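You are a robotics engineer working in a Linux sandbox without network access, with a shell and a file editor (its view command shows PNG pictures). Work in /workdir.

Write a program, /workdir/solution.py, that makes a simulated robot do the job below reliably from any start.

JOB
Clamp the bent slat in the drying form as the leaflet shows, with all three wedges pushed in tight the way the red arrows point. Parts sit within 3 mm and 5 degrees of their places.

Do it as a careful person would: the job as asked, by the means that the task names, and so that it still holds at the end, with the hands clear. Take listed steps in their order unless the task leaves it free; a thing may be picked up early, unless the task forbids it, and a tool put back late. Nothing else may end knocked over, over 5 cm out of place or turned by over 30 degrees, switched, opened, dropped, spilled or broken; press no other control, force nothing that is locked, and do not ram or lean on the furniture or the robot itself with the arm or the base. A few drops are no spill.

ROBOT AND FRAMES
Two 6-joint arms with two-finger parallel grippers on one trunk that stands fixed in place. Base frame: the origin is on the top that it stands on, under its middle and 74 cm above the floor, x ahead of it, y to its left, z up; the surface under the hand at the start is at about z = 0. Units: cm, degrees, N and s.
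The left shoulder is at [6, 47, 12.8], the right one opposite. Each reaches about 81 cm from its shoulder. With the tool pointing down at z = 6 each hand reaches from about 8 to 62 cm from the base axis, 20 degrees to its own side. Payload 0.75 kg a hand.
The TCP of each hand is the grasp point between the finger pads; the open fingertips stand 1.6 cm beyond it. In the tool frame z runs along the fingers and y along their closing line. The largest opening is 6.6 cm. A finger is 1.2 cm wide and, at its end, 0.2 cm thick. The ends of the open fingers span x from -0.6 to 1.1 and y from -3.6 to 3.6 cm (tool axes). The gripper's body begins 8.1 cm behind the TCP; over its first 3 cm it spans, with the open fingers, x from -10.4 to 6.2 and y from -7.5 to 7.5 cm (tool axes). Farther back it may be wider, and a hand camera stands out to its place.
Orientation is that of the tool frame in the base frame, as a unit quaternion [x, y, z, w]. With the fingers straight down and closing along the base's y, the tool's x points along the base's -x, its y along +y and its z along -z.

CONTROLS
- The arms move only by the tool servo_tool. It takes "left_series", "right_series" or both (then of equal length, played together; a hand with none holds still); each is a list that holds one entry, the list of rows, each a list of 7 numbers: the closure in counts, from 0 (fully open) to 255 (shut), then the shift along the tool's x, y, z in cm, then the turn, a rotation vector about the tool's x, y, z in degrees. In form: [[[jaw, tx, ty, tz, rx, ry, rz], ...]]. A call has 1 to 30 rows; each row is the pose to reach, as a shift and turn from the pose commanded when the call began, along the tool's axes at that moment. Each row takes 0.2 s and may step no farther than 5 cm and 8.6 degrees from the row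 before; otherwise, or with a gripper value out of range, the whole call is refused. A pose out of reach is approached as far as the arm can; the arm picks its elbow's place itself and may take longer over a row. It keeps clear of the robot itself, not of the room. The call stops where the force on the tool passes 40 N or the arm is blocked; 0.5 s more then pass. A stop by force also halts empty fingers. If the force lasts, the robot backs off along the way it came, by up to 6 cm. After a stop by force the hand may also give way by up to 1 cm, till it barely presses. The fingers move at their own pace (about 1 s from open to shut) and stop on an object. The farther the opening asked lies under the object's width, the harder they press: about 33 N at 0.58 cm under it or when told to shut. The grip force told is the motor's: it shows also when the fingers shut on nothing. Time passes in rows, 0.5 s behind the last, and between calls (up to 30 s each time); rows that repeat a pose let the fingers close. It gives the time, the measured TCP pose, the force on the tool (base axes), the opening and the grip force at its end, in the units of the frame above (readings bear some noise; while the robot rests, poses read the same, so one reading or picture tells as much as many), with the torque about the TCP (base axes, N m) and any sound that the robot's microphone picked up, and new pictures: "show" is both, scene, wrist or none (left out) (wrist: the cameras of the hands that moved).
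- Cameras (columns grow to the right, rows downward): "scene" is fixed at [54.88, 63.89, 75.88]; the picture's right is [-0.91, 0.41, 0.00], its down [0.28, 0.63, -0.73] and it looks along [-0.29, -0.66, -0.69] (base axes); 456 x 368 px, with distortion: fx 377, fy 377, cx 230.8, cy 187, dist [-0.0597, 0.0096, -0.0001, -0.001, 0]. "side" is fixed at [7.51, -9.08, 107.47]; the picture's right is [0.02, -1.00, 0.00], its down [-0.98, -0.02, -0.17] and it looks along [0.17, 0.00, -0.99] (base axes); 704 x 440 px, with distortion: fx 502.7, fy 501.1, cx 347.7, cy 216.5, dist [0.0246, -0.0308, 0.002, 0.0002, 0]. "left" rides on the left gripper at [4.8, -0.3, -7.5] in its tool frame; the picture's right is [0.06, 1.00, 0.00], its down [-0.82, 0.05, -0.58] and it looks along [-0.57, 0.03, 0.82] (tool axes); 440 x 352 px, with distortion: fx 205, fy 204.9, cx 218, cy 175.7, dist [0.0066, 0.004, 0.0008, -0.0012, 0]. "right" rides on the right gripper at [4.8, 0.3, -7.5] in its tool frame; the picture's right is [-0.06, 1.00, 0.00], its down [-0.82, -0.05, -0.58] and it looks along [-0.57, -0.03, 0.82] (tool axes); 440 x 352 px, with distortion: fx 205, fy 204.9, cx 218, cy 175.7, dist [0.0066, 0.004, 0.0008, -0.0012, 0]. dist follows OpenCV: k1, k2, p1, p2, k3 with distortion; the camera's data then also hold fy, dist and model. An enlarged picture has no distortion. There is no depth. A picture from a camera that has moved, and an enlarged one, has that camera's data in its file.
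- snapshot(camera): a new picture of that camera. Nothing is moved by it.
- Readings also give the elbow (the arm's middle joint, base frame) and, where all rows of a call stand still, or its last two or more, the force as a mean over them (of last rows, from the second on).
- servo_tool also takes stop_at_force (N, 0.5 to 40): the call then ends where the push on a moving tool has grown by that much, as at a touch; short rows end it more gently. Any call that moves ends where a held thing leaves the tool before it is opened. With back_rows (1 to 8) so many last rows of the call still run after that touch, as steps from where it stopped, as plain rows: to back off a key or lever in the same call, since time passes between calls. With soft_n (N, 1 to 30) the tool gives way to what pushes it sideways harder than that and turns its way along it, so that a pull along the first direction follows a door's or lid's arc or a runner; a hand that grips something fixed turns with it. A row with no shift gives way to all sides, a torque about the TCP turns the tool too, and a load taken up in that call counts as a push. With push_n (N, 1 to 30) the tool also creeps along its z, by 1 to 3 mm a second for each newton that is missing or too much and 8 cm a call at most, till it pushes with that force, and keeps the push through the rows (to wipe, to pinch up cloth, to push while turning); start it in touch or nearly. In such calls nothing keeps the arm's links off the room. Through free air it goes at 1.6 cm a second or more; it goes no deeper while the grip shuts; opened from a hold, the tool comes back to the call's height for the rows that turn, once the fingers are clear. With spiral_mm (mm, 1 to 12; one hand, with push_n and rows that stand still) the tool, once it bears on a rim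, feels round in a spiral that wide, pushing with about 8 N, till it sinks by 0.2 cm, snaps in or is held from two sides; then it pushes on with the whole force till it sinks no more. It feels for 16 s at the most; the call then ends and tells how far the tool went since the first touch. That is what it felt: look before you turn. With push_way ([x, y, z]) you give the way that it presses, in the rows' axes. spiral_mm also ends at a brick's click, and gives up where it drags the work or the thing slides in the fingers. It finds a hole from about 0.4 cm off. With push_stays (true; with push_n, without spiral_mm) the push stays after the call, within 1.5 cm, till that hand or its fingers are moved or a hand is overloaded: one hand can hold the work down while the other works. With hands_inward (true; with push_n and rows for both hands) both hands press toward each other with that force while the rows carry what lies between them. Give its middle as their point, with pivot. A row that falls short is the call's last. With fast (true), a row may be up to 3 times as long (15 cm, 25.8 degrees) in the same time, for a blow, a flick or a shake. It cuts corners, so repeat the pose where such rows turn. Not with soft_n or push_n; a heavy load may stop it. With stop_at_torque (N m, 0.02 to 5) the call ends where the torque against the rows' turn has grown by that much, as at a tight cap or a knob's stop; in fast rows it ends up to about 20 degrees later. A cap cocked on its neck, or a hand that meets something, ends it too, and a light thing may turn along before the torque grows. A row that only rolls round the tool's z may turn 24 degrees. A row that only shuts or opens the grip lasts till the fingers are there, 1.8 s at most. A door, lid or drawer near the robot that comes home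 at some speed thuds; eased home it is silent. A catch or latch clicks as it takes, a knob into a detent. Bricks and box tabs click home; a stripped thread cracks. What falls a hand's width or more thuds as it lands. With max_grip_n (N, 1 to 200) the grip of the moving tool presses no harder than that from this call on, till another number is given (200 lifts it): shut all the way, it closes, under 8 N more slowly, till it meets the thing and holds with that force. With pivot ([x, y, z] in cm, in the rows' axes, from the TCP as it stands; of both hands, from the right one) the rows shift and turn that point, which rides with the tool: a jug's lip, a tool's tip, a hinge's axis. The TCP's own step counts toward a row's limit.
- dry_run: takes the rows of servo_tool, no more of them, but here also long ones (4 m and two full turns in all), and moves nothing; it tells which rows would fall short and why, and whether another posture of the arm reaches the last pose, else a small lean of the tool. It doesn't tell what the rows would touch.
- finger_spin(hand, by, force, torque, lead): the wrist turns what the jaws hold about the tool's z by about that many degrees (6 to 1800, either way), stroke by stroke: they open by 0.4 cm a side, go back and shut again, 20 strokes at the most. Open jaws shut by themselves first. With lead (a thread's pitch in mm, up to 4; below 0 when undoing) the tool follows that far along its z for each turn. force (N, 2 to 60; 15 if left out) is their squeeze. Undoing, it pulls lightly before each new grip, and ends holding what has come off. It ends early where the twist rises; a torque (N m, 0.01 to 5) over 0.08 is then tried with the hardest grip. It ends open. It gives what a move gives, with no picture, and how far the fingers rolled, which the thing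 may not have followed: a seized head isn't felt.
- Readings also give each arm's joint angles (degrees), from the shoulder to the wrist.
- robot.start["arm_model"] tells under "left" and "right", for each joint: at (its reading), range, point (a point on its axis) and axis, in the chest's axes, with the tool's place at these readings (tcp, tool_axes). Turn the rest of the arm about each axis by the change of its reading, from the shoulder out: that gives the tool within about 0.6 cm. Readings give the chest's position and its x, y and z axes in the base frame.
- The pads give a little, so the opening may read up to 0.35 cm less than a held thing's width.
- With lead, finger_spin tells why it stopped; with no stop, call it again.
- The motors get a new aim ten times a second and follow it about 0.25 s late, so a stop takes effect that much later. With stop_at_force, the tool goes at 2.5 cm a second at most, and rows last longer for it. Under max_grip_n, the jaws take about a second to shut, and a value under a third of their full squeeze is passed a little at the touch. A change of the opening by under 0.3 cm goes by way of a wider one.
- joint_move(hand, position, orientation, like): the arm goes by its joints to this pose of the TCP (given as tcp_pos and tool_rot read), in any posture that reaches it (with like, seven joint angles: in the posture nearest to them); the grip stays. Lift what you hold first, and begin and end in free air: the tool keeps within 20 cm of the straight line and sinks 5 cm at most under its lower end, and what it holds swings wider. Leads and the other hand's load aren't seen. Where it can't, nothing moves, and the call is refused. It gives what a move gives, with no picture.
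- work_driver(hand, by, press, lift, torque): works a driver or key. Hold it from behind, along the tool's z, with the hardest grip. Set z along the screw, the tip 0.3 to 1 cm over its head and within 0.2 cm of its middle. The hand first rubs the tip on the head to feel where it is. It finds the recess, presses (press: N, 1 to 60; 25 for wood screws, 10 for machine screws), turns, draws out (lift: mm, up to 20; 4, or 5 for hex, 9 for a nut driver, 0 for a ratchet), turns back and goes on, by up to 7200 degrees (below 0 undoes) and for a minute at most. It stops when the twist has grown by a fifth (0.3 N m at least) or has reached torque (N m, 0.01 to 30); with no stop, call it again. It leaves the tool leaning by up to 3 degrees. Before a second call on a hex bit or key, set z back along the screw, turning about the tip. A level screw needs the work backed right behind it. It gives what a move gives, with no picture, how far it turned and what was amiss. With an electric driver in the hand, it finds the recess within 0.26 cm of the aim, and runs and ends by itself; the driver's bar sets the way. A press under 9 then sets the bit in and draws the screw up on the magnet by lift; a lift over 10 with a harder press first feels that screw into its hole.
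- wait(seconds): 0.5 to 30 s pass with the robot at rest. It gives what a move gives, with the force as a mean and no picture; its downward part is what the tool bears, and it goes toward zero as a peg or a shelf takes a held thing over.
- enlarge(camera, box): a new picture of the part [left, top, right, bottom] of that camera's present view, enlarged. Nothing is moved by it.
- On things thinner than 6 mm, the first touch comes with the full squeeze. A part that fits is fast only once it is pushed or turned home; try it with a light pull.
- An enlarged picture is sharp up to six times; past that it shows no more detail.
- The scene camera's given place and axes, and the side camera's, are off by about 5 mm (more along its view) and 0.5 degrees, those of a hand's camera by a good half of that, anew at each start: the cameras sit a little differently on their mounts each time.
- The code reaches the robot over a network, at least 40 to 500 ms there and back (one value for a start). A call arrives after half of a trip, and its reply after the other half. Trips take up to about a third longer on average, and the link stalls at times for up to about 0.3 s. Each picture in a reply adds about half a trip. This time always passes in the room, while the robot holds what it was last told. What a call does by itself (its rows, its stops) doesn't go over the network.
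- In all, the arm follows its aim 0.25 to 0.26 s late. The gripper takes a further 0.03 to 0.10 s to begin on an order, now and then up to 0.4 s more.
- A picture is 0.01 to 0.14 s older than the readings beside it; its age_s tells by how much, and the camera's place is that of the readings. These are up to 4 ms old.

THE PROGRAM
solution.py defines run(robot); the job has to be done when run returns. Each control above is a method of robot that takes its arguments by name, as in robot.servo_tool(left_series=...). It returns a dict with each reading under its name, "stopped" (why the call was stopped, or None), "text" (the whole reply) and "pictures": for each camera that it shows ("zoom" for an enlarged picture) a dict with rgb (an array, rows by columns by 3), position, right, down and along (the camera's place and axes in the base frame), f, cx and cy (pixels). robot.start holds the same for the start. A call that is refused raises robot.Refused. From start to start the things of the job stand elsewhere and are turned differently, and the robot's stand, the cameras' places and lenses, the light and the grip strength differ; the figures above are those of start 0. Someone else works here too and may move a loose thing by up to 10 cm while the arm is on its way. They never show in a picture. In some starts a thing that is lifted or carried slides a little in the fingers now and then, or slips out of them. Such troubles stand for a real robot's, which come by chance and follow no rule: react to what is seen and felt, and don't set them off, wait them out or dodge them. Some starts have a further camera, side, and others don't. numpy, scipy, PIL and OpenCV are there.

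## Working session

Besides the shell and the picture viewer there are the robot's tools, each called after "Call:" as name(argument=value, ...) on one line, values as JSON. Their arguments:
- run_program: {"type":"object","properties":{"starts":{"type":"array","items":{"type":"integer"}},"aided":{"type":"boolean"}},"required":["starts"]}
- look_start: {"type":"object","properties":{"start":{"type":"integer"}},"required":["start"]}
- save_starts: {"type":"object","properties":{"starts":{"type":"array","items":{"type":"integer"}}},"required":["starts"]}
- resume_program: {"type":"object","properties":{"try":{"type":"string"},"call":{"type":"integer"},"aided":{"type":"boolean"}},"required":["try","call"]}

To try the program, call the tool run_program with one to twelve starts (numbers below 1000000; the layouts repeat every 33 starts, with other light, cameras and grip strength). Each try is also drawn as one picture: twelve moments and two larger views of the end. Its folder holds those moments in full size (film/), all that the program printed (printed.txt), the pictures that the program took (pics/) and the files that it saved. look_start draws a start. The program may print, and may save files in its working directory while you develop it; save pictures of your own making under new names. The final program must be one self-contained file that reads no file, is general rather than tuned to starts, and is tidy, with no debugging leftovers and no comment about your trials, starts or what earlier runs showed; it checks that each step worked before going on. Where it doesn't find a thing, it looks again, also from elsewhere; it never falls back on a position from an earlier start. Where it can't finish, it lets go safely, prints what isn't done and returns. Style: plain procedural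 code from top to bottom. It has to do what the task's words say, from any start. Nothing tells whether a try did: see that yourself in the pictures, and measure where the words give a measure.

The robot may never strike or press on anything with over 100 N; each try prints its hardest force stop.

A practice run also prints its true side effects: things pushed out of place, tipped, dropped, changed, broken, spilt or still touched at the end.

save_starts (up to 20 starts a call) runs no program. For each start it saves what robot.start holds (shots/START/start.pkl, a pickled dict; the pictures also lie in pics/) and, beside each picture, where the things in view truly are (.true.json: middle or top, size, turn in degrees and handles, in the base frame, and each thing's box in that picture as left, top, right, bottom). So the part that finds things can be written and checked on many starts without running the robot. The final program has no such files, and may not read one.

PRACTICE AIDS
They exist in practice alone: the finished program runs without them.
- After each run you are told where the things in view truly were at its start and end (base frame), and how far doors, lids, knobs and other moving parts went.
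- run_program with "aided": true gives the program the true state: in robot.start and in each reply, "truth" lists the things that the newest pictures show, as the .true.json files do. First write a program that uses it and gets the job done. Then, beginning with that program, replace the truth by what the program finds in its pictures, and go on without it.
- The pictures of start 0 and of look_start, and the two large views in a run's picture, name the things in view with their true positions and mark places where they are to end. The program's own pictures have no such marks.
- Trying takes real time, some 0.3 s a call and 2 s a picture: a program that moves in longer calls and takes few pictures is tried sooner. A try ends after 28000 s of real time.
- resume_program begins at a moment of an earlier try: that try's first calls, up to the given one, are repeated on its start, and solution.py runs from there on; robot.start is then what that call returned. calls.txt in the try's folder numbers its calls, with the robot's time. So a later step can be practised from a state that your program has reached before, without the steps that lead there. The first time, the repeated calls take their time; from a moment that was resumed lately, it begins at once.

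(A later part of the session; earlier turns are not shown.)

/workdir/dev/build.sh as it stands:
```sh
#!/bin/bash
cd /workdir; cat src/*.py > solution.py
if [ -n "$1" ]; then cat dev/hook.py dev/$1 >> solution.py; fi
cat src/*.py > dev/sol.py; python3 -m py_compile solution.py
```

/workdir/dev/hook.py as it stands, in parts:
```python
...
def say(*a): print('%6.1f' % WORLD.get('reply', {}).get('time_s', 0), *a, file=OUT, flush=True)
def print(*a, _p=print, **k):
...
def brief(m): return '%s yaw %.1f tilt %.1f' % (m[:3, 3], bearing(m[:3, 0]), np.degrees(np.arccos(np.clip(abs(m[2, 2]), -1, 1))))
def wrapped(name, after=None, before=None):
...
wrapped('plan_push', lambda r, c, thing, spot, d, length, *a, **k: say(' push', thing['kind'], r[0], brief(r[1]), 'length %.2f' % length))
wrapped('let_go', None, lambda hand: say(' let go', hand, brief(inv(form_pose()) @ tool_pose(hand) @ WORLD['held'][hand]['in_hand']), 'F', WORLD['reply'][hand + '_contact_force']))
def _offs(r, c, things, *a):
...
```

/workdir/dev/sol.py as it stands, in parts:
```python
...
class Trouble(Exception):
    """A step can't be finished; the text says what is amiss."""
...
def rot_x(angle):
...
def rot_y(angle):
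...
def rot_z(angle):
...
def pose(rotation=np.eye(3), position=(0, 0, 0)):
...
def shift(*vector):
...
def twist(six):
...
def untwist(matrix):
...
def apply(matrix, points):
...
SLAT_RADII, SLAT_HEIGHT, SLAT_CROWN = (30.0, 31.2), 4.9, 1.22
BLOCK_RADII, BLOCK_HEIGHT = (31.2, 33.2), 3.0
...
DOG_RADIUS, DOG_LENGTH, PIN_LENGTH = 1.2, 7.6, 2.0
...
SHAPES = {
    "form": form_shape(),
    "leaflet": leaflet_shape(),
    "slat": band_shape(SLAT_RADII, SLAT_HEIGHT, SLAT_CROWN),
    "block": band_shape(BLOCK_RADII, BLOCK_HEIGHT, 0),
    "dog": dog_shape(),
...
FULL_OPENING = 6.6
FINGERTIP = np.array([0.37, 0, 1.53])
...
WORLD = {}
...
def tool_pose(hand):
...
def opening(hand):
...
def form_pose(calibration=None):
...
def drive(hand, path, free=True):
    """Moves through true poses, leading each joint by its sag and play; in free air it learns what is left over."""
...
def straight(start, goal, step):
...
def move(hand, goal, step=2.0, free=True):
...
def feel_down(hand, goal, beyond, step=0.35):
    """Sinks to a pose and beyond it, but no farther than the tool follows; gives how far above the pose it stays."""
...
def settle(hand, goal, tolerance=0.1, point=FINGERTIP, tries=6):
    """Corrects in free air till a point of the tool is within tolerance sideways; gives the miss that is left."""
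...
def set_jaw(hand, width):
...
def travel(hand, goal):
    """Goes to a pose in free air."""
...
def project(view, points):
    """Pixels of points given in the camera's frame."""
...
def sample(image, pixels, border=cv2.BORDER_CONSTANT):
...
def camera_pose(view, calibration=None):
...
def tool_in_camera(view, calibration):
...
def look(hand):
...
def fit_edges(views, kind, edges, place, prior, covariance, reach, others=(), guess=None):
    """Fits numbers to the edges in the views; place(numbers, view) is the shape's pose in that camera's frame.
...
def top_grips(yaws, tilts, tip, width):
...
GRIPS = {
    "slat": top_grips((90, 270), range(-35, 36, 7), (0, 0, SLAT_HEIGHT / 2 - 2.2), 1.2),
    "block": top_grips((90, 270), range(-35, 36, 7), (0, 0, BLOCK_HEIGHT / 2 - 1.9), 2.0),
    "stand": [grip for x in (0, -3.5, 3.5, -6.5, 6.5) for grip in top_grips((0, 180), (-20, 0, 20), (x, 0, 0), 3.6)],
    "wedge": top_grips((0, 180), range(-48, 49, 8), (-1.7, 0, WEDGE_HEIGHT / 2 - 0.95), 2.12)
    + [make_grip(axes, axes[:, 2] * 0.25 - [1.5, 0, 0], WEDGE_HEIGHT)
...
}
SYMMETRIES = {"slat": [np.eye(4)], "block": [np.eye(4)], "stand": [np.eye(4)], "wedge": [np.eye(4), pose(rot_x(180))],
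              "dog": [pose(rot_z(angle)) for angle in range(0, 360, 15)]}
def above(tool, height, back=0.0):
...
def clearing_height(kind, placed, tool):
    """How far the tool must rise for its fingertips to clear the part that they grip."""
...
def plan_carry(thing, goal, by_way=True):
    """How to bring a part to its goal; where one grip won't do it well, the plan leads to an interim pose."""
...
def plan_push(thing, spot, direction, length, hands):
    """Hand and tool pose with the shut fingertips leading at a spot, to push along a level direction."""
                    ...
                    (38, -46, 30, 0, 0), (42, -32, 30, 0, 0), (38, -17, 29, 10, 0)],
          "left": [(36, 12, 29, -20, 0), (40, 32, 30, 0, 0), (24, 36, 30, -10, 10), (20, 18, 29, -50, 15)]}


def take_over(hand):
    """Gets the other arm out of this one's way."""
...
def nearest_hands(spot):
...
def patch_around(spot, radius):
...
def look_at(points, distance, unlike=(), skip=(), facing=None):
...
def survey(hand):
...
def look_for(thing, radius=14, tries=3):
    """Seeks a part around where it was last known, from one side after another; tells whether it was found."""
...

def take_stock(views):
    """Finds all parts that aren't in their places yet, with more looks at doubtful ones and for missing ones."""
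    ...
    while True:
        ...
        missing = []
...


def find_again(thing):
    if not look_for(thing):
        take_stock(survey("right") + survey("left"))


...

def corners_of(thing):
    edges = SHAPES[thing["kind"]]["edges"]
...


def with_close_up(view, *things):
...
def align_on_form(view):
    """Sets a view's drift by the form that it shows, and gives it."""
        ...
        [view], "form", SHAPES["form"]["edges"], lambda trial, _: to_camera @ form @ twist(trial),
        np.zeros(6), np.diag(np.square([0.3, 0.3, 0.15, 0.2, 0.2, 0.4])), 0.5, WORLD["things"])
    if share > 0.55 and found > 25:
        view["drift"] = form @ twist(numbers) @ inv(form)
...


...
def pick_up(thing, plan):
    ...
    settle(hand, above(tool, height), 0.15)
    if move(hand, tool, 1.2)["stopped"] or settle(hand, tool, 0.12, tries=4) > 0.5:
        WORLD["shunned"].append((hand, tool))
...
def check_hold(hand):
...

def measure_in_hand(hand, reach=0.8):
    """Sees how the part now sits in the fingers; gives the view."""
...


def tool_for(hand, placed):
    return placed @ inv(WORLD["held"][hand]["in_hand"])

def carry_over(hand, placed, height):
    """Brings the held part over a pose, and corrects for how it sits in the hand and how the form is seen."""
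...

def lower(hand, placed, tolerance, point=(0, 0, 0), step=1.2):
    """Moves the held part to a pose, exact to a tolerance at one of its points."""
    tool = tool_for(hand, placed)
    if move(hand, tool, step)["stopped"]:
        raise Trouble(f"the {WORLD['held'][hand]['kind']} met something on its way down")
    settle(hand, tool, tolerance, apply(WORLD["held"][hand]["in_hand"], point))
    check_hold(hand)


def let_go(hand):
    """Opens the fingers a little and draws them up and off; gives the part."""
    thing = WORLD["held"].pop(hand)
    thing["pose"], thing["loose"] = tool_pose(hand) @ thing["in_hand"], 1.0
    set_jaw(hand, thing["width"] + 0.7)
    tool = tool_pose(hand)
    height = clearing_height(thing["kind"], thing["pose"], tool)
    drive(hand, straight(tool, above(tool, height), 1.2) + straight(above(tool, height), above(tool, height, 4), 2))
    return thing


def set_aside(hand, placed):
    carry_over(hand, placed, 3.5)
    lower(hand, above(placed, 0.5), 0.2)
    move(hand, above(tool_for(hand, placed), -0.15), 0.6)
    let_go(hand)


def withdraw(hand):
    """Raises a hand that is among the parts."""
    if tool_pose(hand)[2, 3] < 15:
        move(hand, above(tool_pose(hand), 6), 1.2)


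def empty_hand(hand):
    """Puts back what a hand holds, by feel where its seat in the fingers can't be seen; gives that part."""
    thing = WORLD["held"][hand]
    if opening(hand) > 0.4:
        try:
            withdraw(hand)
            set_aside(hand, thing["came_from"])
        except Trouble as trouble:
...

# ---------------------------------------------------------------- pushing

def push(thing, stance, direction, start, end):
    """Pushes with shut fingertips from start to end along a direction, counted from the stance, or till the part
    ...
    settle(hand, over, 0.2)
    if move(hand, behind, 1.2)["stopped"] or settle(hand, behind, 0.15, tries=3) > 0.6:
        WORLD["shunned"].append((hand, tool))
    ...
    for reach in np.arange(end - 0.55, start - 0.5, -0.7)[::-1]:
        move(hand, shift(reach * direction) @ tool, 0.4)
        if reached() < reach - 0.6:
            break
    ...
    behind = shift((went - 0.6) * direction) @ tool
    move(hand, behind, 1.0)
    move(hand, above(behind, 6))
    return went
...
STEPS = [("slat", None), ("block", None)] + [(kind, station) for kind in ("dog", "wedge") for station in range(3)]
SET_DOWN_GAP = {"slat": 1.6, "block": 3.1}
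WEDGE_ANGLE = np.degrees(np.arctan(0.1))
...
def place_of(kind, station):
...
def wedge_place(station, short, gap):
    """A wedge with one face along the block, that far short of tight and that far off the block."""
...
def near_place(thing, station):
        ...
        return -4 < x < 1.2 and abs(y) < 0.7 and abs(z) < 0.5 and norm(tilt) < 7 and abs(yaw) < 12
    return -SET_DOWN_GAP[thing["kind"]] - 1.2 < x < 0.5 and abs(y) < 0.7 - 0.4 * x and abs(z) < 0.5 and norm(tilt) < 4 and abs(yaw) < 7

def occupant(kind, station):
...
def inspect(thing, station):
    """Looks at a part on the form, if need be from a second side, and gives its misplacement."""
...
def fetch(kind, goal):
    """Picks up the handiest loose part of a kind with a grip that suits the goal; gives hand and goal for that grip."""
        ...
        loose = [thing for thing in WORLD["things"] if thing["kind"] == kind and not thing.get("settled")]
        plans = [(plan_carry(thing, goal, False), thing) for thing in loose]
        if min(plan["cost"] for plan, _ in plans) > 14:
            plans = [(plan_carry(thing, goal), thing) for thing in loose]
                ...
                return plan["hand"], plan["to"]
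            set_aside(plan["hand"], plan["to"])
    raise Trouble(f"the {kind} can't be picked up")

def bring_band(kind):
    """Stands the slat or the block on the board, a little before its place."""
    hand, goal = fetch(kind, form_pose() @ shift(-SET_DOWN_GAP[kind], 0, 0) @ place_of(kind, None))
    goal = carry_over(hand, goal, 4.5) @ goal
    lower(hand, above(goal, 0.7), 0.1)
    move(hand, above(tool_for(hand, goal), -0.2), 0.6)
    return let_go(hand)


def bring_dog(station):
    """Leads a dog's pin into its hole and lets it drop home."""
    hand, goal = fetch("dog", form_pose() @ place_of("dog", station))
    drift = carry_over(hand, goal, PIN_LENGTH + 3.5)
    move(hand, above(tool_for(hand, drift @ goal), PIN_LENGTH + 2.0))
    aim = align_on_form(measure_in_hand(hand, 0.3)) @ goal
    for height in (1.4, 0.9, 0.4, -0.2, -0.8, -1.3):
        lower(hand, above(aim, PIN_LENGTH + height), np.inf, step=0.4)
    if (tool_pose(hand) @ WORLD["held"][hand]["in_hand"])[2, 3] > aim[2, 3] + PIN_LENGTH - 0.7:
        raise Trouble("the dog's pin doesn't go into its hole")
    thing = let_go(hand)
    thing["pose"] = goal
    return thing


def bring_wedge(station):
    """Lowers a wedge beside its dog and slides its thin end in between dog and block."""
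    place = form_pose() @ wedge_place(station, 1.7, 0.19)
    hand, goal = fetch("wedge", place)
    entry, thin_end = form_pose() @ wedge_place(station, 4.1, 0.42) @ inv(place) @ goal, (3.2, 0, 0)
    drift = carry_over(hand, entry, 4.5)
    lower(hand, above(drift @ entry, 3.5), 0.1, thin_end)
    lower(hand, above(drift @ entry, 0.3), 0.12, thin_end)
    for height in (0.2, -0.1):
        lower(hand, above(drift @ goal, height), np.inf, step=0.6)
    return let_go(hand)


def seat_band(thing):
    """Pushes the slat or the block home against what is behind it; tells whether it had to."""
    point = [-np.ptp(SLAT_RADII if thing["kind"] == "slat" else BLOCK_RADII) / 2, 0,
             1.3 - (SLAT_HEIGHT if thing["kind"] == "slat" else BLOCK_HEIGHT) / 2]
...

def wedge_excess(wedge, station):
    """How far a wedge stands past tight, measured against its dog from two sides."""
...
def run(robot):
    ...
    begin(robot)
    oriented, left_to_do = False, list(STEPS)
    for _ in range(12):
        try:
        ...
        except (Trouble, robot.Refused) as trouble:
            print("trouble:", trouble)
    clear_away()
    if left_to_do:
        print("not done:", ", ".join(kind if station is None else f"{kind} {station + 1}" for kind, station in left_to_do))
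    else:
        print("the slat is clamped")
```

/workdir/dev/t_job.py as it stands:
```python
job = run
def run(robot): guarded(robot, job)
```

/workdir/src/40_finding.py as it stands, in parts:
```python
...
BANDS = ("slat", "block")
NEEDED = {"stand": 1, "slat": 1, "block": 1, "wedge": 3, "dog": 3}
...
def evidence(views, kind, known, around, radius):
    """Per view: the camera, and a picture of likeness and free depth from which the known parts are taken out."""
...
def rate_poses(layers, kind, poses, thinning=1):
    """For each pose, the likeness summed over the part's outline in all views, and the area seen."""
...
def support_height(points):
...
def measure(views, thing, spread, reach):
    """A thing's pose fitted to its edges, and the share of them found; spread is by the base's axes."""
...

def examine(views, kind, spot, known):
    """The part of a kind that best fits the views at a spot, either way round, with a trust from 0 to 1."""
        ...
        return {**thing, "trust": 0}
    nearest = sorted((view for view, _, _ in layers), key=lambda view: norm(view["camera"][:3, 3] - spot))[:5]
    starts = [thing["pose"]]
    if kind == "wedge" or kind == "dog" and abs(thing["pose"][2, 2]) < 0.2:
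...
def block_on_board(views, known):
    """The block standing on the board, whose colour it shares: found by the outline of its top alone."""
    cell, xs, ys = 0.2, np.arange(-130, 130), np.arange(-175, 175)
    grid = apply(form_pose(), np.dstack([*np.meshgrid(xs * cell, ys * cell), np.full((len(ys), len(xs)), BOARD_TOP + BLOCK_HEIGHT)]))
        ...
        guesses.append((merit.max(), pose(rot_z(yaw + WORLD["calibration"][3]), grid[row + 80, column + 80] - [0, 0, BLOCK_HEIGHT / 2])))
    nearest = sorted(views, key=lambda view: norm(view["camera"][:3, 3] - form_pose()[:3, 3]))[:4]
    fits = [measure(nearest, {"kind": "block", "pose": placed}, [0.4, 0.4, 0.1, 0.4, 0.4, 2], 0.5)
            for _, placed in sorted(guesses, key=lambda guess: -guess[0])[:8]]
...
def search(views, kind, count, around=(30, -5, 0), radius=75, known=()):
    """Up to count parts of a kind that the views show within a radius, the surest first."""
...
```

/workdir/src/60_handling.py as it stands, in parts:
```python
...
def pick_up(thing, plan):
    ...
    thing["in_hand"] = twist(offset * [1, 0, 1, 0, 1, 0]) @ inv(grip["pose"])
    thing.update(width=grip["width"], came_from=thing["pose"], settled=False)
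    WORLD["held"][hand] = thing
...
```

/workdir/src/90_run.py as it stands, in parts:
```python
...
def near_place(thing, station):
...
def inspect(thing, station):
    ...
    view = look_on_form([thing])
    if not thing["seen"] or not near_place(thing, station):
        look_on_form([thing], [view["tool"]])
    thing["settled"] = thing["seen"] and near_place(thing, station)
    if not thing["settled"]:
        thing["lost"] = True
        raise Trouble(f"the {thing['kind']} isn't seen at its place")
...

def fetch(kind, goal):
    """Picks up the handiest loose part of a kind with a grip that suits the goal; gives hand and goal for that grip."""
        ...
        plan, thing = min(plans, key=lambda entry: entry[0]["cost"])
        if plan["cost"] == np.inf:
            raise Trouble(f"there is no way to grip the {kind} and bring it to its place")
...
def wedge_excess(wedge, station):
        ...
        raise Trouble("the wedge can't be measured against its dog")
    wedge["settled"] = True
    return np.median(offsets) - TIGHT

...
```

```bash
cd /workdir && python3 - <<'EOF'
p='src/40_finding.py'; s=open(p).read()
s=s.replace('''    cell, xs, ys = 0.2,''','''    views = views_showing(views, form_pose()[:3, 3], 5)
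    cell, xs, ys = 0.2,''')
s=s.replace('''    nearest = sorted(views, key=lambda view: norm(view["camera"][:3, 3] - form_pose()[:3, 3]))[:4]
    fits = [measure(nearest, {"kind": "block"''','''    fits = [measure(views, {"kind": "block"''')
s=s.replace('''    nearest = sorted((view for view, _, _ in layers), key=lambda view: norm(view["camera"][:3, 3] - spot))[:5]
''','''    nearest = views_showing([view for view, _, _ in layers], spot, 5)
''')
s=s.replace('''def examine(views, kind, spot, known):''','''def views_showing(views, spot, count):
    """The views that show a spot from nearest, those that have it out of the picture or behind a finger last."""
    def rank(view):
        seen = apply(inv(camera_pose(view)), [spot])
        return norm(seen) + 15 * (sample(255 - view["mask"], project(view, seen))[0] < 255)

    return sorted(views, key=rank)[:count]


def examine(views, kind, spot, known):''')
open(p,'w').write(s)

p='src/50_planning.py'; s=open(p).read()
s=s.replace("SLAT_HEIGHT / 2 - 2.2), 1.2)","SLAT_HEIGHT / 2 - 3.2), 1.2)").replace("BLOCK_HEIGHT / 2 - 1.9), 2.0)","BLOCK_HEIGHT / 2 - 2.1), 2.0)")
s=s.replace('''    "stand": [grip for x in (0, -3.5, 3.5, -6.5, 6.5) for grip in top_grips((0, 180), (-20, 0, 20), (x, 0, 0), 3.6)],
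''','').replace(''' "stand": [np.eye(4)],''','')
open(p,'w').write(s)

p='src/60_handling.py'; s=open(p).read()
a=s.index('def take_stock('); b=s.index('def corners_of(')
s=s[:a]+'''def forget(thing):
    WORLD["things"] = [other for other in WORLD["things"] if other is not thing]


def missing_kinds():
    return [kind for kind, count in NEEDED.items() for _ in range(count - sum(thing["kind"] == kind for thing in WORLD["things"]))]


def take_stock(views):
    """Finds the parts that aren't known, with more looks at doubtful ones and for missing ones."""
    spots = [np.array([x, y, 2.0]) for x, y in ((50, -14), (52, -38), (20, -52), (8, -12), (32, -27), (48, 6), (14, 8),
                                                (12, -30), (36, -52), (42, 38), (20, 26), (34, -5))]
    while True:
        doubtful = []
        for kind in dict.fromkeys(missing_kinds()):
            found = search(views, kind, missing_kinds().count(kind), known=WORLD["things"])
            WORLD["things"] += found
            doubtful += [thing for thing in found if thing["trust"] < 0.36]
        for thing in doubtful:
            if not look_for(thing, 5, 2):
                forget(thing)
        missing = [kind for kind in missing_kinds() if kind != "stand"]
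        if not missing or not spots:
            return
        for spot in spots[:6]:
            try:
                views = views + [look_at(patch_around(spot, 5), 27)]
            except Trouble as trouble:
                print("a look was left out:", trouble)
        spots = spots[6:]


def find_again(thing):
    thing.update(lost=False, settled=False)
    if not look_for(thing):
        forget(thing)
        take_stock(survey("right") + survey("left"))


def lies_as_known(views, thing, reach, height_spread=0.15):
    """Refines a part's pose from near views, trying it the other way round too; false where it isn't there."""
    spread = [0.5, 0.5, height_spread, thing["loose"], thing["loose"], 4]
    placed, share = measure(views, thing, spread, reach)
    if share < 0.85 and thing["kind"] in LOOK_ALIKES:
        turned = measure(views, {**thing, "pose": thing["pose"] @ pose(LOOK_ALIKES[thing["kind"]])}, spread, reach)
        placed, share = turned if turned[1] > share + 0.15 else (placed, share)
    merit, area = rate_poses(evidence(views, thing["kind"], (), placed[:3, 3], 15), thing["kind"], placed[None])
    there = share > 0.75 or share > 0.55 and merit[0] > 0.05 * area[0]
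    if there:
        thing["pose"] = placed
    return there


'''+s[b:]
s=s.replace('''          "left": [(36, 12''','''          "left": [(36, 12''').replace('''(20, 18, 29, -50, 15)]}
''','''(20, 18, 29, -50, 15)]}
LOOK_ALIKES = {"slat": rot_x(180), "dog": rot_y(180), "wedge": rot_z(180)}
''')
s=s.replace('''np.diag(np.square([0.3, 0.3, 0.15, 0.2, 0.2, 0.4])), 0.5, WORLD["things"])
    if share > 0.55 and found > 25:''','''np.diag(np.square([0.2, 0.2, 0.12, 0.2, 0.2, 0.3])), 0.45, WORLD["things"])
    if share > 0.72 and found > 25:''')
s=s.replace('''    if move(hand, tool, 1.2)["stopped"] or settle(hand, tool, 0.12, tries=4) > 0.5:''','''    if feel_down(hand, tool, 0, 0.8) > 0.55 or settle(hand, tool, 0.12, tries=3) > 0.5:''')
a=s.index('def measure_in_hand('); b=s.index('def tool_for(')
s=s[:a]+'''def measure_in_hand(hand):
    """Sees how the part now sits in the fingers, where it may have slid down or swung; gives the view."""
    thing, view = WORLD["held"][hand], look(hand)
    check_hold(hand)
    start, tip = thing["in_hand"], shift(FINGERTIP)
    thing["pose"] = tool_pose(hand) @ start
    views, swing = with_close_up(view, thing), 6 if thing["kind"] in BANDS else 12
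    fits = [fit_edges(views, thing["kind"], SHAPES[thing["kind"]]["edges"],
                      lambda trial, seen: tool_in_camera(seen, WORLD["calibration"]) @ tip @ twist(trial) @ inv(tip) @ start,
                      np.r_[-slide * view["tool"][2, :3], 0, angle, 0], np.diag(np.square([0.3, 0.06, 0.3, 2, 4, 2])), 0.45)
            for slide, angle in itertools.product((0, 0.6, 1.2), (0, -swing, swing))]
    numbers, _, share, found = max(fits, key=lambda fit: fit[2] * fit[3] ** 0.5 * (1 - 0.05 * norm(fit[0][:3])))
    if share < 0.5 or found < 15:
        raise Trouble(f"the {thing['kind']} can't be made out in the hand")
    thing["in_hand"] = tip @ twist(numbers) @ inv(tip) @ start
    thing["pose"] = tool_pose(hand) @ thing["in_hand"]
    return view


'''+s[b:]
a=s.index('def lower('); b=s.index('# ---------------------------------------------------------------- pushing')
s=s[:a]+'''def lower(hand, placed, tolerance, point=(0, 0, 0), step=1.2):
    """Moves the held part to a pose in free air, exact to a tolerance at one of its points."""
    tool = tool_for(hand, placed)
    if move(hand, tool, step)["stopped"]:
        raise Trouble(f"the {WORLD['held'][hand]['kind']} met something on its way down")
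    settle(hand, tool, tolerance, apply(WORLD["held"][hand]["in_hand"], point), 4)
    check_hold(hand)


def touch_down(hand, placed, beyond=0.25):
    """Lowers the held part till it rests, which has to be about at this pose."""
    if feel_down(hand, tool_for(hand, placed), beyond) > 0.9:
        raise Trouble(f"the {WORLD['held'][hand]['kind']} comes to rest too high")
    check_hold(hand)


def let_go(hand, placed):
    """Opens the fingers a little and draws them up and off; gives the part, now taken to be at that pose."""
    thing = WORLD["held"].pop(hand)
    thing["pose"], thing["loose"] = placed, 1.0
    set_jaw(hand, thing["width"] + 0.7)
    tool = tool_pose(hand)
    height = clearing_height(thing["kind"], placed, tool)
    drive(hand, straight(tool, above(tool, height), 1.2) + straight(above(tool, height), above(tool, height, 4), 2))
    return thing


def put_down(hand, placed):
    """Stands the held part in an open place; gives the part."""
    aim = carry_over(hand, placed, 4.5) @ placed
    lower(hand, above(aim, 1.2), 0.12)
    touch_down(hand, aim)
    return let_go(hand, placed)


def withdraw(hand):
    """Raises a hand that is among the parts."""
    if tool_pose(hand)[2, 3] < 15:
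        move(hand, above(tool_pose(hand), 6), 1.2, False)


def empty_hand(hand):
    """Puts back what a hand holds, by feel where its seat in the fingers can't be seen; gives that part."""
    thing = WORLD["held"][hand]
    if opening(hand) > 0.4:
        try:
            withdraw(hand)
            return put_down(hand, thing["came_from"])
        except Trouble as trouble:
            print("the part is put down by feel:", trouble)
    if opening(hand) > 0.4:
        withdraw(hand)
        travel(hand, above(tool_for(hand, thing["came_from"]), 6))
        feel_down(hand, tool_for(hand, thing["came_from"]), 0.25)
    return let_go(hand, tool_pose(hand) @ thing["in_hand"])


'''+s[b:]
s=s.replace('''def push(thing, stance, direction, start, end):''','''def still_there(thing, stance):
    """A last look at a part from over the place where a push begins."""
    hand, tool = stance
    take_over(hand)
    set_jaw(hand, FULL_OPENING)
    travel(hand, above(tool, clearing_height(thing["kind"], thing["pose"], tool) + 2.5))
    view, seen = look(hand), dict(thing)
    align_on_form(view)
    return lies_as_known([view], seen, 0.5) and norm(seen["pose"][:3, 3] - thing["pose"][:3, 3]) < 0.6


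def push(thing, stance, direction, start, end):''')
s=s.replace('''    if move(hand, behind, 1.2)["stopped"] or settle(hand, behind, 0.15, tries=3) > 0.6:''','''    if feel_down(hand, behind, 0, 0.8) > 0.55 or settle(hand, behind, 0.15, tries=3) > 0.6:''')
s=s.replace('''        move(hand, shift(reach * direction) @ tool, 0.4)
''','''        move(hand, shift(reach * direction) @ tool, 0.4, False)
''')
s=s.replace('''    move(hand, behind, 1.0)
    move(hand, above(behind, 6))''','''    move(hand, behind, 1.0, False)
    move(hand, above(behind, 6))''')
open(p,'w').write(s)

p='src/90_run.py'; s=open(p).read()
s=s.replace('''SET_DOWN_GAP = {"slat": 1.6, "block": 3.1}''','''SET_DOWN_GAP = {"slat": 2.0, "block": 3.1}''')
s=s.replace('''abs(y) < 0.7 - 0.4 * x and abs(z) < 0.5 and norm(tilt) < 4 and abs(yaw) < 7''','''abs(y) < min(0.6 - 0.4 * x, 0.95) and abs(z) < 0.5 \\
        and norm(tilt) < 4 and abs(yaw) < 7''')
s=s.replace('''        plans = [(plan_carry(thing, goal, False), thing) for thing in loose]
''','''        if not loose:
            take_stock(survey("right") + survey("left"))
            if kind in missing_kinds() and all(thing.get("settled") for thing in WORLD["things"] if thing["kind"] == kind):
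                raise Trouble(f"a {kind} isn't found")
            continue
        plans = [(plan_carry(thing, goal, False), thing) for thing in loose]
''')
s=s.replace('''            set_aside(plan["hand"], plan["to"])''','''            put_down(plan["hand"], plan["to"])''')
a=s.index('def bring_band('); b=s.index('def wedge_excess(')
s=s[:a]+'''def bring_band(kind):
    """Stands the slat or the block on the board, a little before its place."""
    return put_down(*fetch(kind, form_pose() @ shift(-SET_DOWN_GAP[kind], 0, 0) @ place_of(kind, None)))


def bring_dog(station):
    """Leads a dog's pin into its hole, feeling round where it meets the rim, and lets it drop home."""
    hand, goal = fetch("dog", form_pose() @ place_of("dog", station))
    drift = carry_over(hand, goal, PIN_LENGTH + 3.5)
    move(hand, above(tool_for(hand, drift @ goal), PIN_LENGTH + 2.0))
    seen = align_on_form(measure_in_hand(hand)) @ goal
    for x, y in ((0, 0), (0.3, 0), (0, 0.3), (-0.3, 0), (0, -0.3)):
        aim = shift(x, y, 0) @ seen
        for height in (1.4, 0.9, 0.5):
            lower(hand, above(aim, PIN_LENGTH + height), np.inf, step=0.4)
        if feel_down(hand, above(tool_for(hand, aim), 0.7), 0, 0.45) < 0.6:
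            return let_go(hand, goal)
    raise Trouble("the dog's pin doesn't go into its hole")


def bring_wedge(station):
    """Lowers a wedge beside its dog and slides its thin end in between dog and block."""
    place = form_pose() @ wedge_place(station, 1.7, 0.19)
    hand, goal = fetch("wedge", place)
    entry, thin_end = form_pose() @ wedge_place(station, 4.1, 0.42) @ inv(place) @ goal, (3.2, 0, 0)
    drift = carry_over(hand, entry, 4.5)
    lower(hand, above(drift @ entry, 3.5), 0.1, thin_end)
    touch_down(hand, above(drift @ entry, 0.35), 0)
    lower(hand, above(drift @ entry, 0.35), 0.12, thin_end)
    lower(hand, above(drift @ goal, 0.25), np.inf, step=0.6)
    touch_down(hand, drift @ goal, 0.1)
    return let_go(hand, goal)


def seat_band(thing):
    """Pushes the slat or the block home against what is behind it; tells whether it had to."""
    point = [-np.ptp(SLAT_RADII if thing["kind"] == "slat" else BLOCK_RADII) / 2, 0,
             1.3 - (SLAT_HEIGHT if thing["kind"] == "slat" else BLOCK_HEIGHT) / 2]
    covered, doubted = occupant(*(("block", None) if thing["kind"] == "slat" else ("wedge", 1))), False
    for rounds in range(5):
        error = inspect(thing, None)
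        if covered or error[0] > -0.2:
            return rounds > 0
        spot, direction = apply(thing["pose"], point), form_pose()[:3, 0]
        stance = plan_push(thing, spot, direction, -error[0], nearest_hands(spot))
        doubted = not doubted and not still_there(thing, stance)
        if not doubted:
            push(thing, stance, direction, 0, 0.3 - error[0])
            thing["pose"] = form_pose() @ place_of(thing["kind"], None)
    raise Trouble(f"the {thing['kind']} doesn't go home")


'''+s[b:]
s=s.replace('''            find_again(thing)
            thing["lost"] = False
''','''            find_again(thing)
''')
s=s.replace('''    oriented, left_to_do = False, list(STEPS)
    for _ in range(12):''','''    oriented, left_to_do, troubles = False, list(STEPS), []
    for _ in range(14):''')
s=s.replace('''            print("trouble:", trouble)
''','''            print("trouble:", trouble)
            troubles.append((str(trouble), len(left_to_do)))
            if troubles.count(troubles[-1]) > 3:
                break
''')
open(p,'w').write(s)

p='dev/hook.py'; s=open(p).read()
s=s.replace("""wrapped('let_go', None, lambda hand: say(' let go', hand, brief(inv(form_pose()) @ tool_pose(hand) @ WORLD['held'][hand]['in_hand']), 'F', WORLD['reply'][hand + '_contact_force']))""",
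"""wrapped('let_go', None, lambda hand, placed: say(' let go', hand, untwist(inv(placed) @ tool_pose(hand) @ WORLD['held'][hand]['in_hand']), 'F', WORLD['reply'][hand + '_contact_force']))
wrapped('feel_down', lambda r, c, hand, goal, beyond, *a: say('    feel', hand, 'beyond', beyond, 'left', (tool_pose(hand) - goal)[:3, 3], 'F', WORLD['reply'][hand + '_contact_force']))
wrapped('still_there', lambda r, c, *a: say(' still there', r))""")
open(p,'w').write(s)
EOF
dev/build.sh t_job.py; python3 -m pyflakes dev/sol.py 2>/dev/null | head; grep -n "set_aside\|measure_in_hand(" src/*
```

```text
src/60_handling.py:176:def measure_in_hand(hand):
src/60_handling.py:202:    drift = align_on_form(measure_in_hand(hand))
src/90_run.py:111:    seen = align_on_form(measure_in_hand(hand)) @ goal
```

```bash
cd /workdir && python3 - <<'EOF'
p='src/60_handling.py'; s=open(p).read()
s=s.replace('''    thing.update(lost=False, settled=False)\n''','''    thing["lost"] = False\n''').replace(''', came_from=thing["pose"], settled=False)''',''', came_from=thing["pose"])''')
open(p,'w').write(s)
p='src/90_run.py'; s=open(p).read()
s=s.replace('''    thing["settled"] = thing["seen"] and near_place(thing, station)
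    if not thing["settled"]:
''','''    if not thing["seen"] or not near_place(thing, station):
''').replace('''    wedge["settled"] = True\n''','')
a=s.index('def fetch('); b=s.index('        if plan["cost"] == np.inf:')
s=s[:a]+'''def loose_parts(kind):
    """The parts of a kind that are still to be placed; where some lie on the form, only those."""
    loose = [thing for thing in WORLD["things"] if thing["kind"] == kind and not any(near_place(thing, k) for k in range(3))]
    return [thing for thing in loose if support_height(thing["pose"][:3, 3]) > 1] or loose


def fetch(kind, goal):
    """Picks up the handiest loose part of a kind with a grip that suits the goal; gives hand and goal for that grip."""
    for _ in range(7):
        if not loose_parts(kind):
            take_stock(survey("right") + survey("left"))
        if not loose_parts(kind):
            raise Trouble(f"no {kind} is found")
        plans = [(plan_carry(thing, goal, False), thing) for thing in loose_parts(kind)]
        if min(plan["cost"] for plan, _ in plans) > 14:
            plans = [(plan_carry(thing, goal), thing) for thing in loose_parts(kind)]
        plan, thing = min(plans, key=lambda entry: entry[0]["cost"])
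'''+s[b:]
open(p,'w').write(s)
EOF
grep -n settled src/*; dev/build.sh t_job.py; cat > dev/s.sh <<'EOF'
#!/bin/bash
# s.sh prefix : summary of a batch
for d in /workdir/runs/$1*; do echo "== $(basename $d) $(tail -1 $d/out.txt | awk '{print $1, $NF}')"; grep "PRINT\|EXC \|left the tool\| False\|still there False" $d/out.txt | grep -v " plan \| pick " | cut -c1-${W:-130}; done
EOF
chmod +x dev/s.sh
```

```text
(no output)
```

Call:
run_program(starts=[0,5,3,2,11,12,13,14], aided=true)

```text
start 0: the program ran to its end; ended at 1040 s after 606 calls; force stops 0; side effects: none; picture: runs/022_start0/film.png
truly, at the start (base frame, cm): bent slat middle [18.2, 4.5, 2.6], turned 92.0 degrees; curved clamping block middle [41.2, 29.2, 1.5], turned 21.0 degrees; bench dog middle [45.4, -16.2, 3.8], turned 171.0 degrees; wedge middle [18.1, -33.1, 2.1], turned -138.0 degrees; bench dog middle [28.2, -32.7, 3.8], turned 45.0 degrees; wedge middle [42.7, -34.1, 2.1], turned 153.0 degrees; bench dog middle [47.3, -11.7, 3.8], turned 113.0 degrees; wedge middle [47.4, 3.3, 2.1], turned -85.0 degrees; dog stand middle [35.0, -25.0, 1.3], turned -90.0 degrees; leaflet middle [61.4, -4.6, 13.3], turned -88.0 degrees
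truly, at the end (base frame, cm): bent slat middle [36.5, -1.5, 5.4], turned -90.0 degrees; curved clamping block middle [35.0, -1.6, 4.3], turned -90.0 degrees; bench dog middle [29.3, -1.2, 4.6], turned -108.0 degrees; wedge middle [31.4, -1.2, 4.9], turned -95.0 degrees; bench dog middle [31.1, 9.9, 4.6], turned 29.0 degrees; wedge middle [33.1, 9.2, 4.9], turned -113.0 degrees; bench dog middle [30.9, -12.4, 4.6], turned 78.0 degrees; wedge middle [33.0, -11.8, 4.9], turned -77.0 degrees; dog stand middle [35.0, -25.0, 1.3], turned -90.0 degrees; wide splat middle [31.2, 64.7, 1.0], turned -1.0 degrees; narrow slat middle [22.5, 64.7, 1.0], turned 2.0 degrees; narrow slat middle [39.7, 64.7, 1.0], turned -3.0 degrees; round peg middle [47.0, 64.0, 2.3], turned -90.0 degrees; peg stand middle [47.0, 66.5, 0.9], turned -90.0 degrees; round peg middle [47.0, 69.0, 2.3], turned -90.0 degrees
trouble: the slat isn't seen at its place
the slat is clamped

start 5: the program ran to its end; ended at 1123 s after 733 calls; force stops 0; side effects: none; picture: runs/022_start5/film.png
truly, at the start (base frame, cm): bent slat middle [29.0, 24.0, 2.6], turned 23.0 degrees; curved clamping block middle [43.9, 42.8, 1.5], turned 4.0 degrees; bench dog middle [52.6, -33.7, 3.8], turned 85.0 degrees; wedge middle [57.1, -25.4, 2.1], turned 26.0 degrees; bench dog middle [19.9, -3.1, 3.8], turned 6.0 degrees; wedge middle [24.7, -39.3, 2.1], turned 147.0 degrees; bench dog middle [31.5, -22.3, 3.4], turned 22.0 degrees; wedge middle [17.7, -21.4, 2.1], turned -31.0 degrees; dog stand middle [35.0, -25.0, 1.3], turned -90.0 degrees; leaflet middle [60.7, 7.8, 13.3], turned -90.0 degrees
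truly, at the end (base frame, cm): bent slat middle [36.5, -1.3, 5.4], turned -90.0 degrees; curved clamping block middle [35.0, -1.3, 4.3], turned -90.0 degrees; bench dog middle [29.3, -1.2, 4.6], turned 80.0 degrees; wedge middle [33.0, -11.7, 4.9], turned -78.0 degrees; bench dog middle [31.1, 10.0, 4.6], turned 80.0 degrees; wedge middle [31.4, -1.3, 4.9], turned -96.0 degrees; bench dog middle [30.9, -12.4, 4.6], turned 123.0 degrees; wedge middle [33.2, 9.3, 4.9], turned -114.0 degrees; dog stand middle [35.0, -25.0, 1.3], turned -90.0 degrees; wide splat middle [31.2, 64.7, 1.0], turned -1.0 degrees; narrow slat middle [22.5, 64.7, 1.0], turned 2.0 degrees; narrow slat middle [39.7, 64.7, 1.0], turned -3.0 degrees; round peg middle [47.0, 64.0, 2.3], turned -90.0 degrees; peg stand middle [47.0, 66.5, 0.9], turned -90.0 degrees; round peg middle [47.0, 69.0, 2.3], turned -90.0 degrees
trouble: the wedge doesn't come to be tight
the slat is clamped

start 3: the program ran to its end; ended at 1075 s after 597 calls; force stops 0; side effects: none; picture: runs/022_start3/film.png
truly, at the start (base frame, cm): bent slat middle [31.7, 23.7, 2.6], turned 173.0 degrees; curved clamping block middle [47.4, 42.5, 1.5], turned 28.0 degrees; bench dog middle [20.5, -20.8, 1.2], turned 106.0 degrees; wedge middle [22.0, -39.7, 2.1], turned -154.0 degrees; bench dog middle [8.1, -20.7, 3.8], turned -50.0 degrees; wedge middle [10.0, -6.6, 2.1], turned -133.0 degrees; bench dog middle [20.7, 6.5, 3.8], turned -157.0 degrees; wedge middle [31.2, -36.2, 2.1], turned -86.0 degrees; dog stand middle [35.0, -25.0, 1.3], turned -90.0 degrees; leaflet middle [56.3, -10.1, 13.3], turned -94.0 degrees
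truly, at the end (base frame, cm): bent slat middle [36.5, -1.7, 5.4], turned -90.0 degrees; curved clamping block middle [35.0, -1.5, 4.3], turned -90.0 degrees; bench dog middle [31.0, -12.5, 4.6], turned -133.0 degrees; wedge middle [31.4, -1.3, 4.9], turned -96.0 degrees; bench dog middle [29.3, -1.3, 4.6], turned 12.0 degrees; wedge middle [33.0, -11.8, 4.9], turned -78.0 degrees; bench dog middle [31.1, 10.0, 4.6], turned -31.0 degrees; wedge middle [33.1, 9.3, 4.9], turned -114.0 degrees; dog stand middle [35.0, -25.0, 1.3], turned -90.0 degrees; wide splat middle [31.2, 64.7, 1.0], turned -1.0 degrees; narrow slat middle [22.5, 64.7, 1.0], turned 2.0 degrees; narrow slat middle [39.7, 64.7, 1.0], turned -3.0 degrees; round peg middle [47.0, 64.0, 2.3], turned -90.0 degrees; peg stand middle [47.0, 66.5, 0.9], turned -90.0 degrees; round peg middle [47.0, 69.0, 2.3], turned -90.0 degrees
the slat is clamped

start 2: the program ran to its end; ended at 192 s after 96 calls; force stops 0; side effects: none; picture: runs/022_start2/film.png
truly, at the start (base frame, cm): bent slat middle [39.9, 10.2, 2.6], turned 135.0 degrees; curved clamping block middle [31.2, 32.0, 1.5], turned 178.0 degrees; bench dog middle [10.2, -31.5, 3.8], turned 96.0 degrees; wedge middle [21.2, -56.9, 2.1], turned -83.0 degrees; bench dog middle [49.2, -9.9, 1.2], turned -89.0 degrees; wedge middle [17.6, -8.2, 2.1], turned -9.0 degrees; bench dog middle [21.4, -18.9, 3.8], turned -94.0 degrees; wedge middle [30.9, -53.9, 2.1], turned 167.0 degrees; dog stand middle [35.0, -35.0, 1.3], turned -90.0 degrees; leaflet middle [62.7, -11.5, 13.3], turned -90.0 degrees
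truly, at the end (base frame, cm): bent slat middle [25.5, 11.8, 2.2], turned -6.0 degrees; curved clamping block middle [31.2, 32.0, 1.5], turned 178.0 degrees; bench dog middle [10.2, -31.5, 3.8], turned 96.0 degrees; wedge middle [21.2, -56.9, 2.1], turned -83.0 degrees; bench dog middle [49.2, -9.9, 1.2], turned -89.0 degrees; wedge middle [17.6, -8.2, 2.1], turned -9.0 degrees; bench dog middle [21.4, -18.9, 3.8], turned -94.0 degrees; wedge middle [30.9, -53.9, 2.1], turned 167.0 degrees; dog stand middle [35.0, -35.0, 1.3], turned -90.0 degrees; wide splat middle [31.2, 54.7, 1.0], turned -1.0 degrees; narrow slat middle [22.5, 54.7, 1.0], turned 2.0 degrees; narrow slat middle [39.7, 54.7, 1.0], turned -3.0 degrees; peg stand middle [47.0, 56.5, 0.9], turned -90.0 degrees
trouble: the right arm was stopped on its way: stopped in row 21 (right hand): the held thing left the tool; the commanded pose is now the measured one
trouble: there is no way to grip the slat and bring it to its place
trouble: there is no way to grip the slat and bring it to its place
trouble: there is no way to grip the slat and bring it to its place
trouble: there is no way to grip the slat and bring it to its place
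not done: slat, block, dog 1, dog 2, dog 3, wedge 1, wedge 2, wedge 3

start 11: the program ran to its end; ended at 1106 s after 672 calls; force stops 0; side effects: none; picture: runs/022_start11/film.png
truly, at the start (base frame, cm): bent slat middle [35.8, 23.0, 2.6], turned 177.0 degrees; curved clamping block middle [31.9, 35.7, 1.5], turned -176.0 degrees; bench dog middle [45.8, -35.7, 3.8], turned -110.0 degrees; wedge middle [-1.1, -10.9, 2.1], turned 122.0 degrees; bench dog middle [42.4, -29.6, 3.8], turned 98.0 degrees; wedge middle [28.7, -35.4, 2.1], turned -4.0 degrees; bench dog middle [37.3, -37.4, 3.8], turned -72.0 degrees; wedge middle [20.1, -38.1, 2.1], turned 167.0 degrees; dog stand middle [25.0, -25.0, 1.3], turned -90.0 degrees; round peg middle [37.0, 64.0, 2.3], turned -90.0 degrees; peg stand middle [37.0, 66.5, 0.9], turned -90.0 degrees; narrow slat middle [29.7, 64.7, 1.0], turned -3.0 degrees; round peg middle [37.0, 69.0, 2.3], turned -90.0 degrees; wide splat middle [21.2, 64.7, 1.0], turned -1.0 degrees; leaflet middle [48.3, -4.3, 13.3], turned -83.0 degrees
truly, at the end (base frame, cm): bent slat middle [26.5, -1.7, 5.4], turned -90.0 degrees; curved clamping block middle [25.0, -1.6, 4.3], turned -90.0 degrees; bench dog middle [19.3, -1.2, 4.6], turned -148.0 degrees; wedge middle [21.4, -1.2, 4.9], turned -96.0 degrees; bench dog middle [21.0, -12.4, 4.6], turned 16.0 degrees; wedge middle [23.1, 9.3, 4.9], turned -114.0 degrees; bench dog middle [21.1, 10.0, 4.6], turned -19.0 degrees; wedge middle [20.1, -38.1, 2.1], turned 167.0 degrees; dog stand middle [25.0, -25.0, 1.3], turned -90.0 degrees; round peg middle [37.0, 64.0, 2.3], turned -90.0 degrees; narrow slat middle [29.7, 64.7, 1.0], turned -3.0 degrees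; wide splat middle [21.2, 64.7, 1.0], turned -1.0 degrees; peg stand middle [37.0, 66.5, 0.9], turned -90.0 degrees
trouble: the fingers don't get round the wedge
trouble: the fingers don't get round the wedge
trouble: the fingers don't get round the wedge
trouble: the fingers don't get round the wedge
trouble: the fingers don't get round the wedge
not done: wedge 3

start 12: the program ran to its end; ended at 973 s after 644 calls; force stops 0; side effects: none; picture: runs/022_start12/film.png
truly, at the start (base frame, cm): bent slat middle [26.2, 26.6, 2.6], turned 172.0 degrees; curved clamping block middle [42.1, 42.8, 1.5], turned -21.0 degrees; bench dog middle [39.1, -38.5, 3.8], turned 155.0 degrees; wedge middle [22.9, -32.2, 2.1], turned 10.0 degrees; bench dog middle [51.4, -32.7, 3.8], turned 52.0 degrees; wedge middle [23.6, -16.9, 2.1], turned -125.0 degrees; bench dog middle [21.0, 4.4, 3.8], turned -159.0 degrees; wedge middle [53.4, -43.1, 2.1], turned 108.0 degrees; dog stand middle [35.0, -25.0, 1.3], turned -90.0 degrees; leaflet middle [58.8, -4.2, 13.3], turned -95.0 degrees
truly, at the end (base frame, cm): bent slat middle [36.5, -1.4, 5.4], turned -90.0 degrees; curved clamping block middle [35.0, -1.7, 4.3], turned -90.0 degrees; bench dog middle [29.3, -1.2, 4.6], turned 168.0 degrees; wedge middle [33.0, -11.8, 4.9], turned -77.0 degrees; bench dog middle [31.0, -12.4, 4.6], turned -48.0 degrees; wedge middle [31.4, -1.3, 4.9], turned -95.0 degrees; bench dog middle [31.1, 9.9, 4.6], turned -11.0 degrees; wedge middle [33.1, 9.2, 4.9], turned -113.0 degrees; dog stand middle [35.0, -25.0, 1.3], turned -90.0 degrees; wide splat middle [31.2, 64.7, 1.0], turned -1.0 degrees; narrow slat middle [22.5, 64.7, 1.0], turned 2.0 degrees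; narrow slat middle [39.7, 64.7, 1.0], turned -3.0 degrees; round peg middle [47.0, 64.0, 2.3], turned -90.0 degrees; peg stand middle [47.0, 66.5, 0.9], turned -90.0 degrees; round peg middle [47.0, 69.0, 2.3], turned -90.0 degrees
trouble: the block isn't seen at its place
the slat is clamped

start 13: the program ran to its end; ended at 1232 s after 778 calls; force stops 0; side effects: none; picture: runs/022_start13/film.png
truly, at the start (base frame, cm): bent slat middle [18.9, 3.2, 2.6], turned -93.0 degrees; curved clamping block middle [31.8, 34.6, 1.5], turned -177.0 degrees; bench dog middle [47.8, -25.4, 3.8], turned 175.0 degrees; wedge middle [10.7, -25.8, 2.1], turned -136.0 degrees; bench dog middle [19.1, -14.7, 3.8], turned -177.0 degrees; wedge middle [30.8, -38.8, 2.1], turned 131.0 degrees; bench dog middle [14.0, -35.5, 3.8], turned 119.0 degrees; wedge middle [52.7, -31.1, 2.1], turned 80.0 degrees; round peg middle [47.0, 64.0, 2.3], turned -90.0 degrees; dog stand middle [35.0, -25.0, 1.3], turned -90.0 degrees; narrow slat middle [39.7, 64.7, 1.0], turned -3.0 degrees; wide splat middle [31.2, 64.7, 1.0], turned -1.0 degrees; peg stand middle [47.0, 66.5, 0.9], turned -90.0 degrees; round peg middle [47.0, 69.0, 2.3], turned -90.0 degrees; narrow slat middle [22.5, 64.7, 1.0], turned 2.0 degrees
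truly, at the end (base frame, cm): bent slat middle [36.5, -1.3, 5.4], turned -90.0 degrees; curved clamping block middle [35.0, -1.6, 4.3], turned -90.0 degrees; bench dog middle [31.1, 10.0, 4.6], turned 143.0 degrees; wedge middle [31.4, -1.3, 4.9], turned -96.0 degrees; bench dog middle [29.3, -1.2, 4.6], turned -146.0 degrees; wedge middle [33.1, 9.3, 4.9], turned -114.0 degrees; bench dog middle [30.9, -12.4, 4.6], turned 34.0 degrees; wedge middle [33.0, -11.8, 4.9], turned -78.0 degrees; dog stand middle [35.0, -25.0, 1.3], turned -90.0 degrees; wide splat middle [31.2, 64.7, 1.0], turned -1.0 degrees; narrow slat middle [22.5, 64.7, 1.0], turned 2.0 degrees; narrow slat middle [39.7, 64.7, 1.0], turned -3.0 degrees; peg stand middle [47.0, 66.5, 0.9], turned -90.0 degrees
trouble: the dog's pin doesn't go into its hole
trouble: the wedge comes to rest too high
the slat is clamped

start 14: the program ran to its end; ended at 901 s after 602 calls; force stops 0; side effects: none; picture: runs/022_start14/film.png
truly, at the start (base frame, cm): bent slat middle [28.9, 15.8, 2.6], turned 173.0 degrees; curved clamping block middle [31.2, 33.9, 1.5], turned -32.0 degrees; bench dog middle [12.9, -22.7, 3.8], turned -29.0 degrees; wedge middle [32.6, -40.1, 2.1], turned 14.0 degrees; bench dog middle [39.3, -38.1, 3.8], turned -102.0 degrees; wedge middle [1.9, -15.7, 2.1], turned 48.0 degrees; bench dog middle [14.2, -11.8, 3.8], turned 120.0 degrees; wedge middle [10.9, -31.8, 2.1], turned 33.0 degrees; dog stand middle [30.0, -30.0, 1.3], turned -90.0 degrees; round peg middle [42.0, 59.0, 2.3], turned -90.0 degrees; narrow slat middle [34.7, 59.7, 1.0], turned -3.0 degrees; peg stand middle [42.0, 61.5, 0.9], turned -90.0 degrees; round peg middle [42.0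, 64.0, 2.3], turned -90.0 degrees; wide splat middle [26.2, 59.7, 1.0], turned -1.0 degrees; leaflet middle [54.8, -16.7, 13.3], turned -84.0 degrees; narrow slat middle [17.5, 59.7, 1.0], turned 2.0 degrees
truly, at the end (base frame, cm): bent slat middle [31.5, -6.4, 5.4], turned -90.0 degrees; curved clamping block middle [30.0, -6.6, 4.3], turned -90.0 degrees; bench dog middle [24.3, -6.2, 4.6], turned -6.0 degrees; wedge middle [28.0, -16.8, 4.9], turned -78.0 degrees; bench dog middle [26.1, 4.9, 4.6], turned -146.0 degrees; wedge middle [28.1, 4.2, 4.9], turned -114.0 degrees; bench dog middle [26.0, -17.4, 4.6], turned 176.0 degrees; wedge middle [26.4, -6.2, 4.9], turned -96.0 degrees; dog stand middle [30.0, -30.0, 1.3], turned -90.0 degrees; narrow slat middle [34.7, 59.7, 1.0], turned -3.0 degrees; wide splat middle [26.2, 59.7, 1.0], turned -1.0 degrees; round peg middle [42.0, 59.0, 2.3], turned -90.0 degrees; narrow slat middle [17.5, 59.7, 1.0], turned 2.0 degrees; peg stand middle [42.0, 61.5, 0.9], turned -90.0 degrees; round peg middle [42.0, 64.0, 2.3], turned -90.0 degrees; leaflet middle [54.8, -16.7, 13.3], turned -84.0 degrees
the slat is clamped
```

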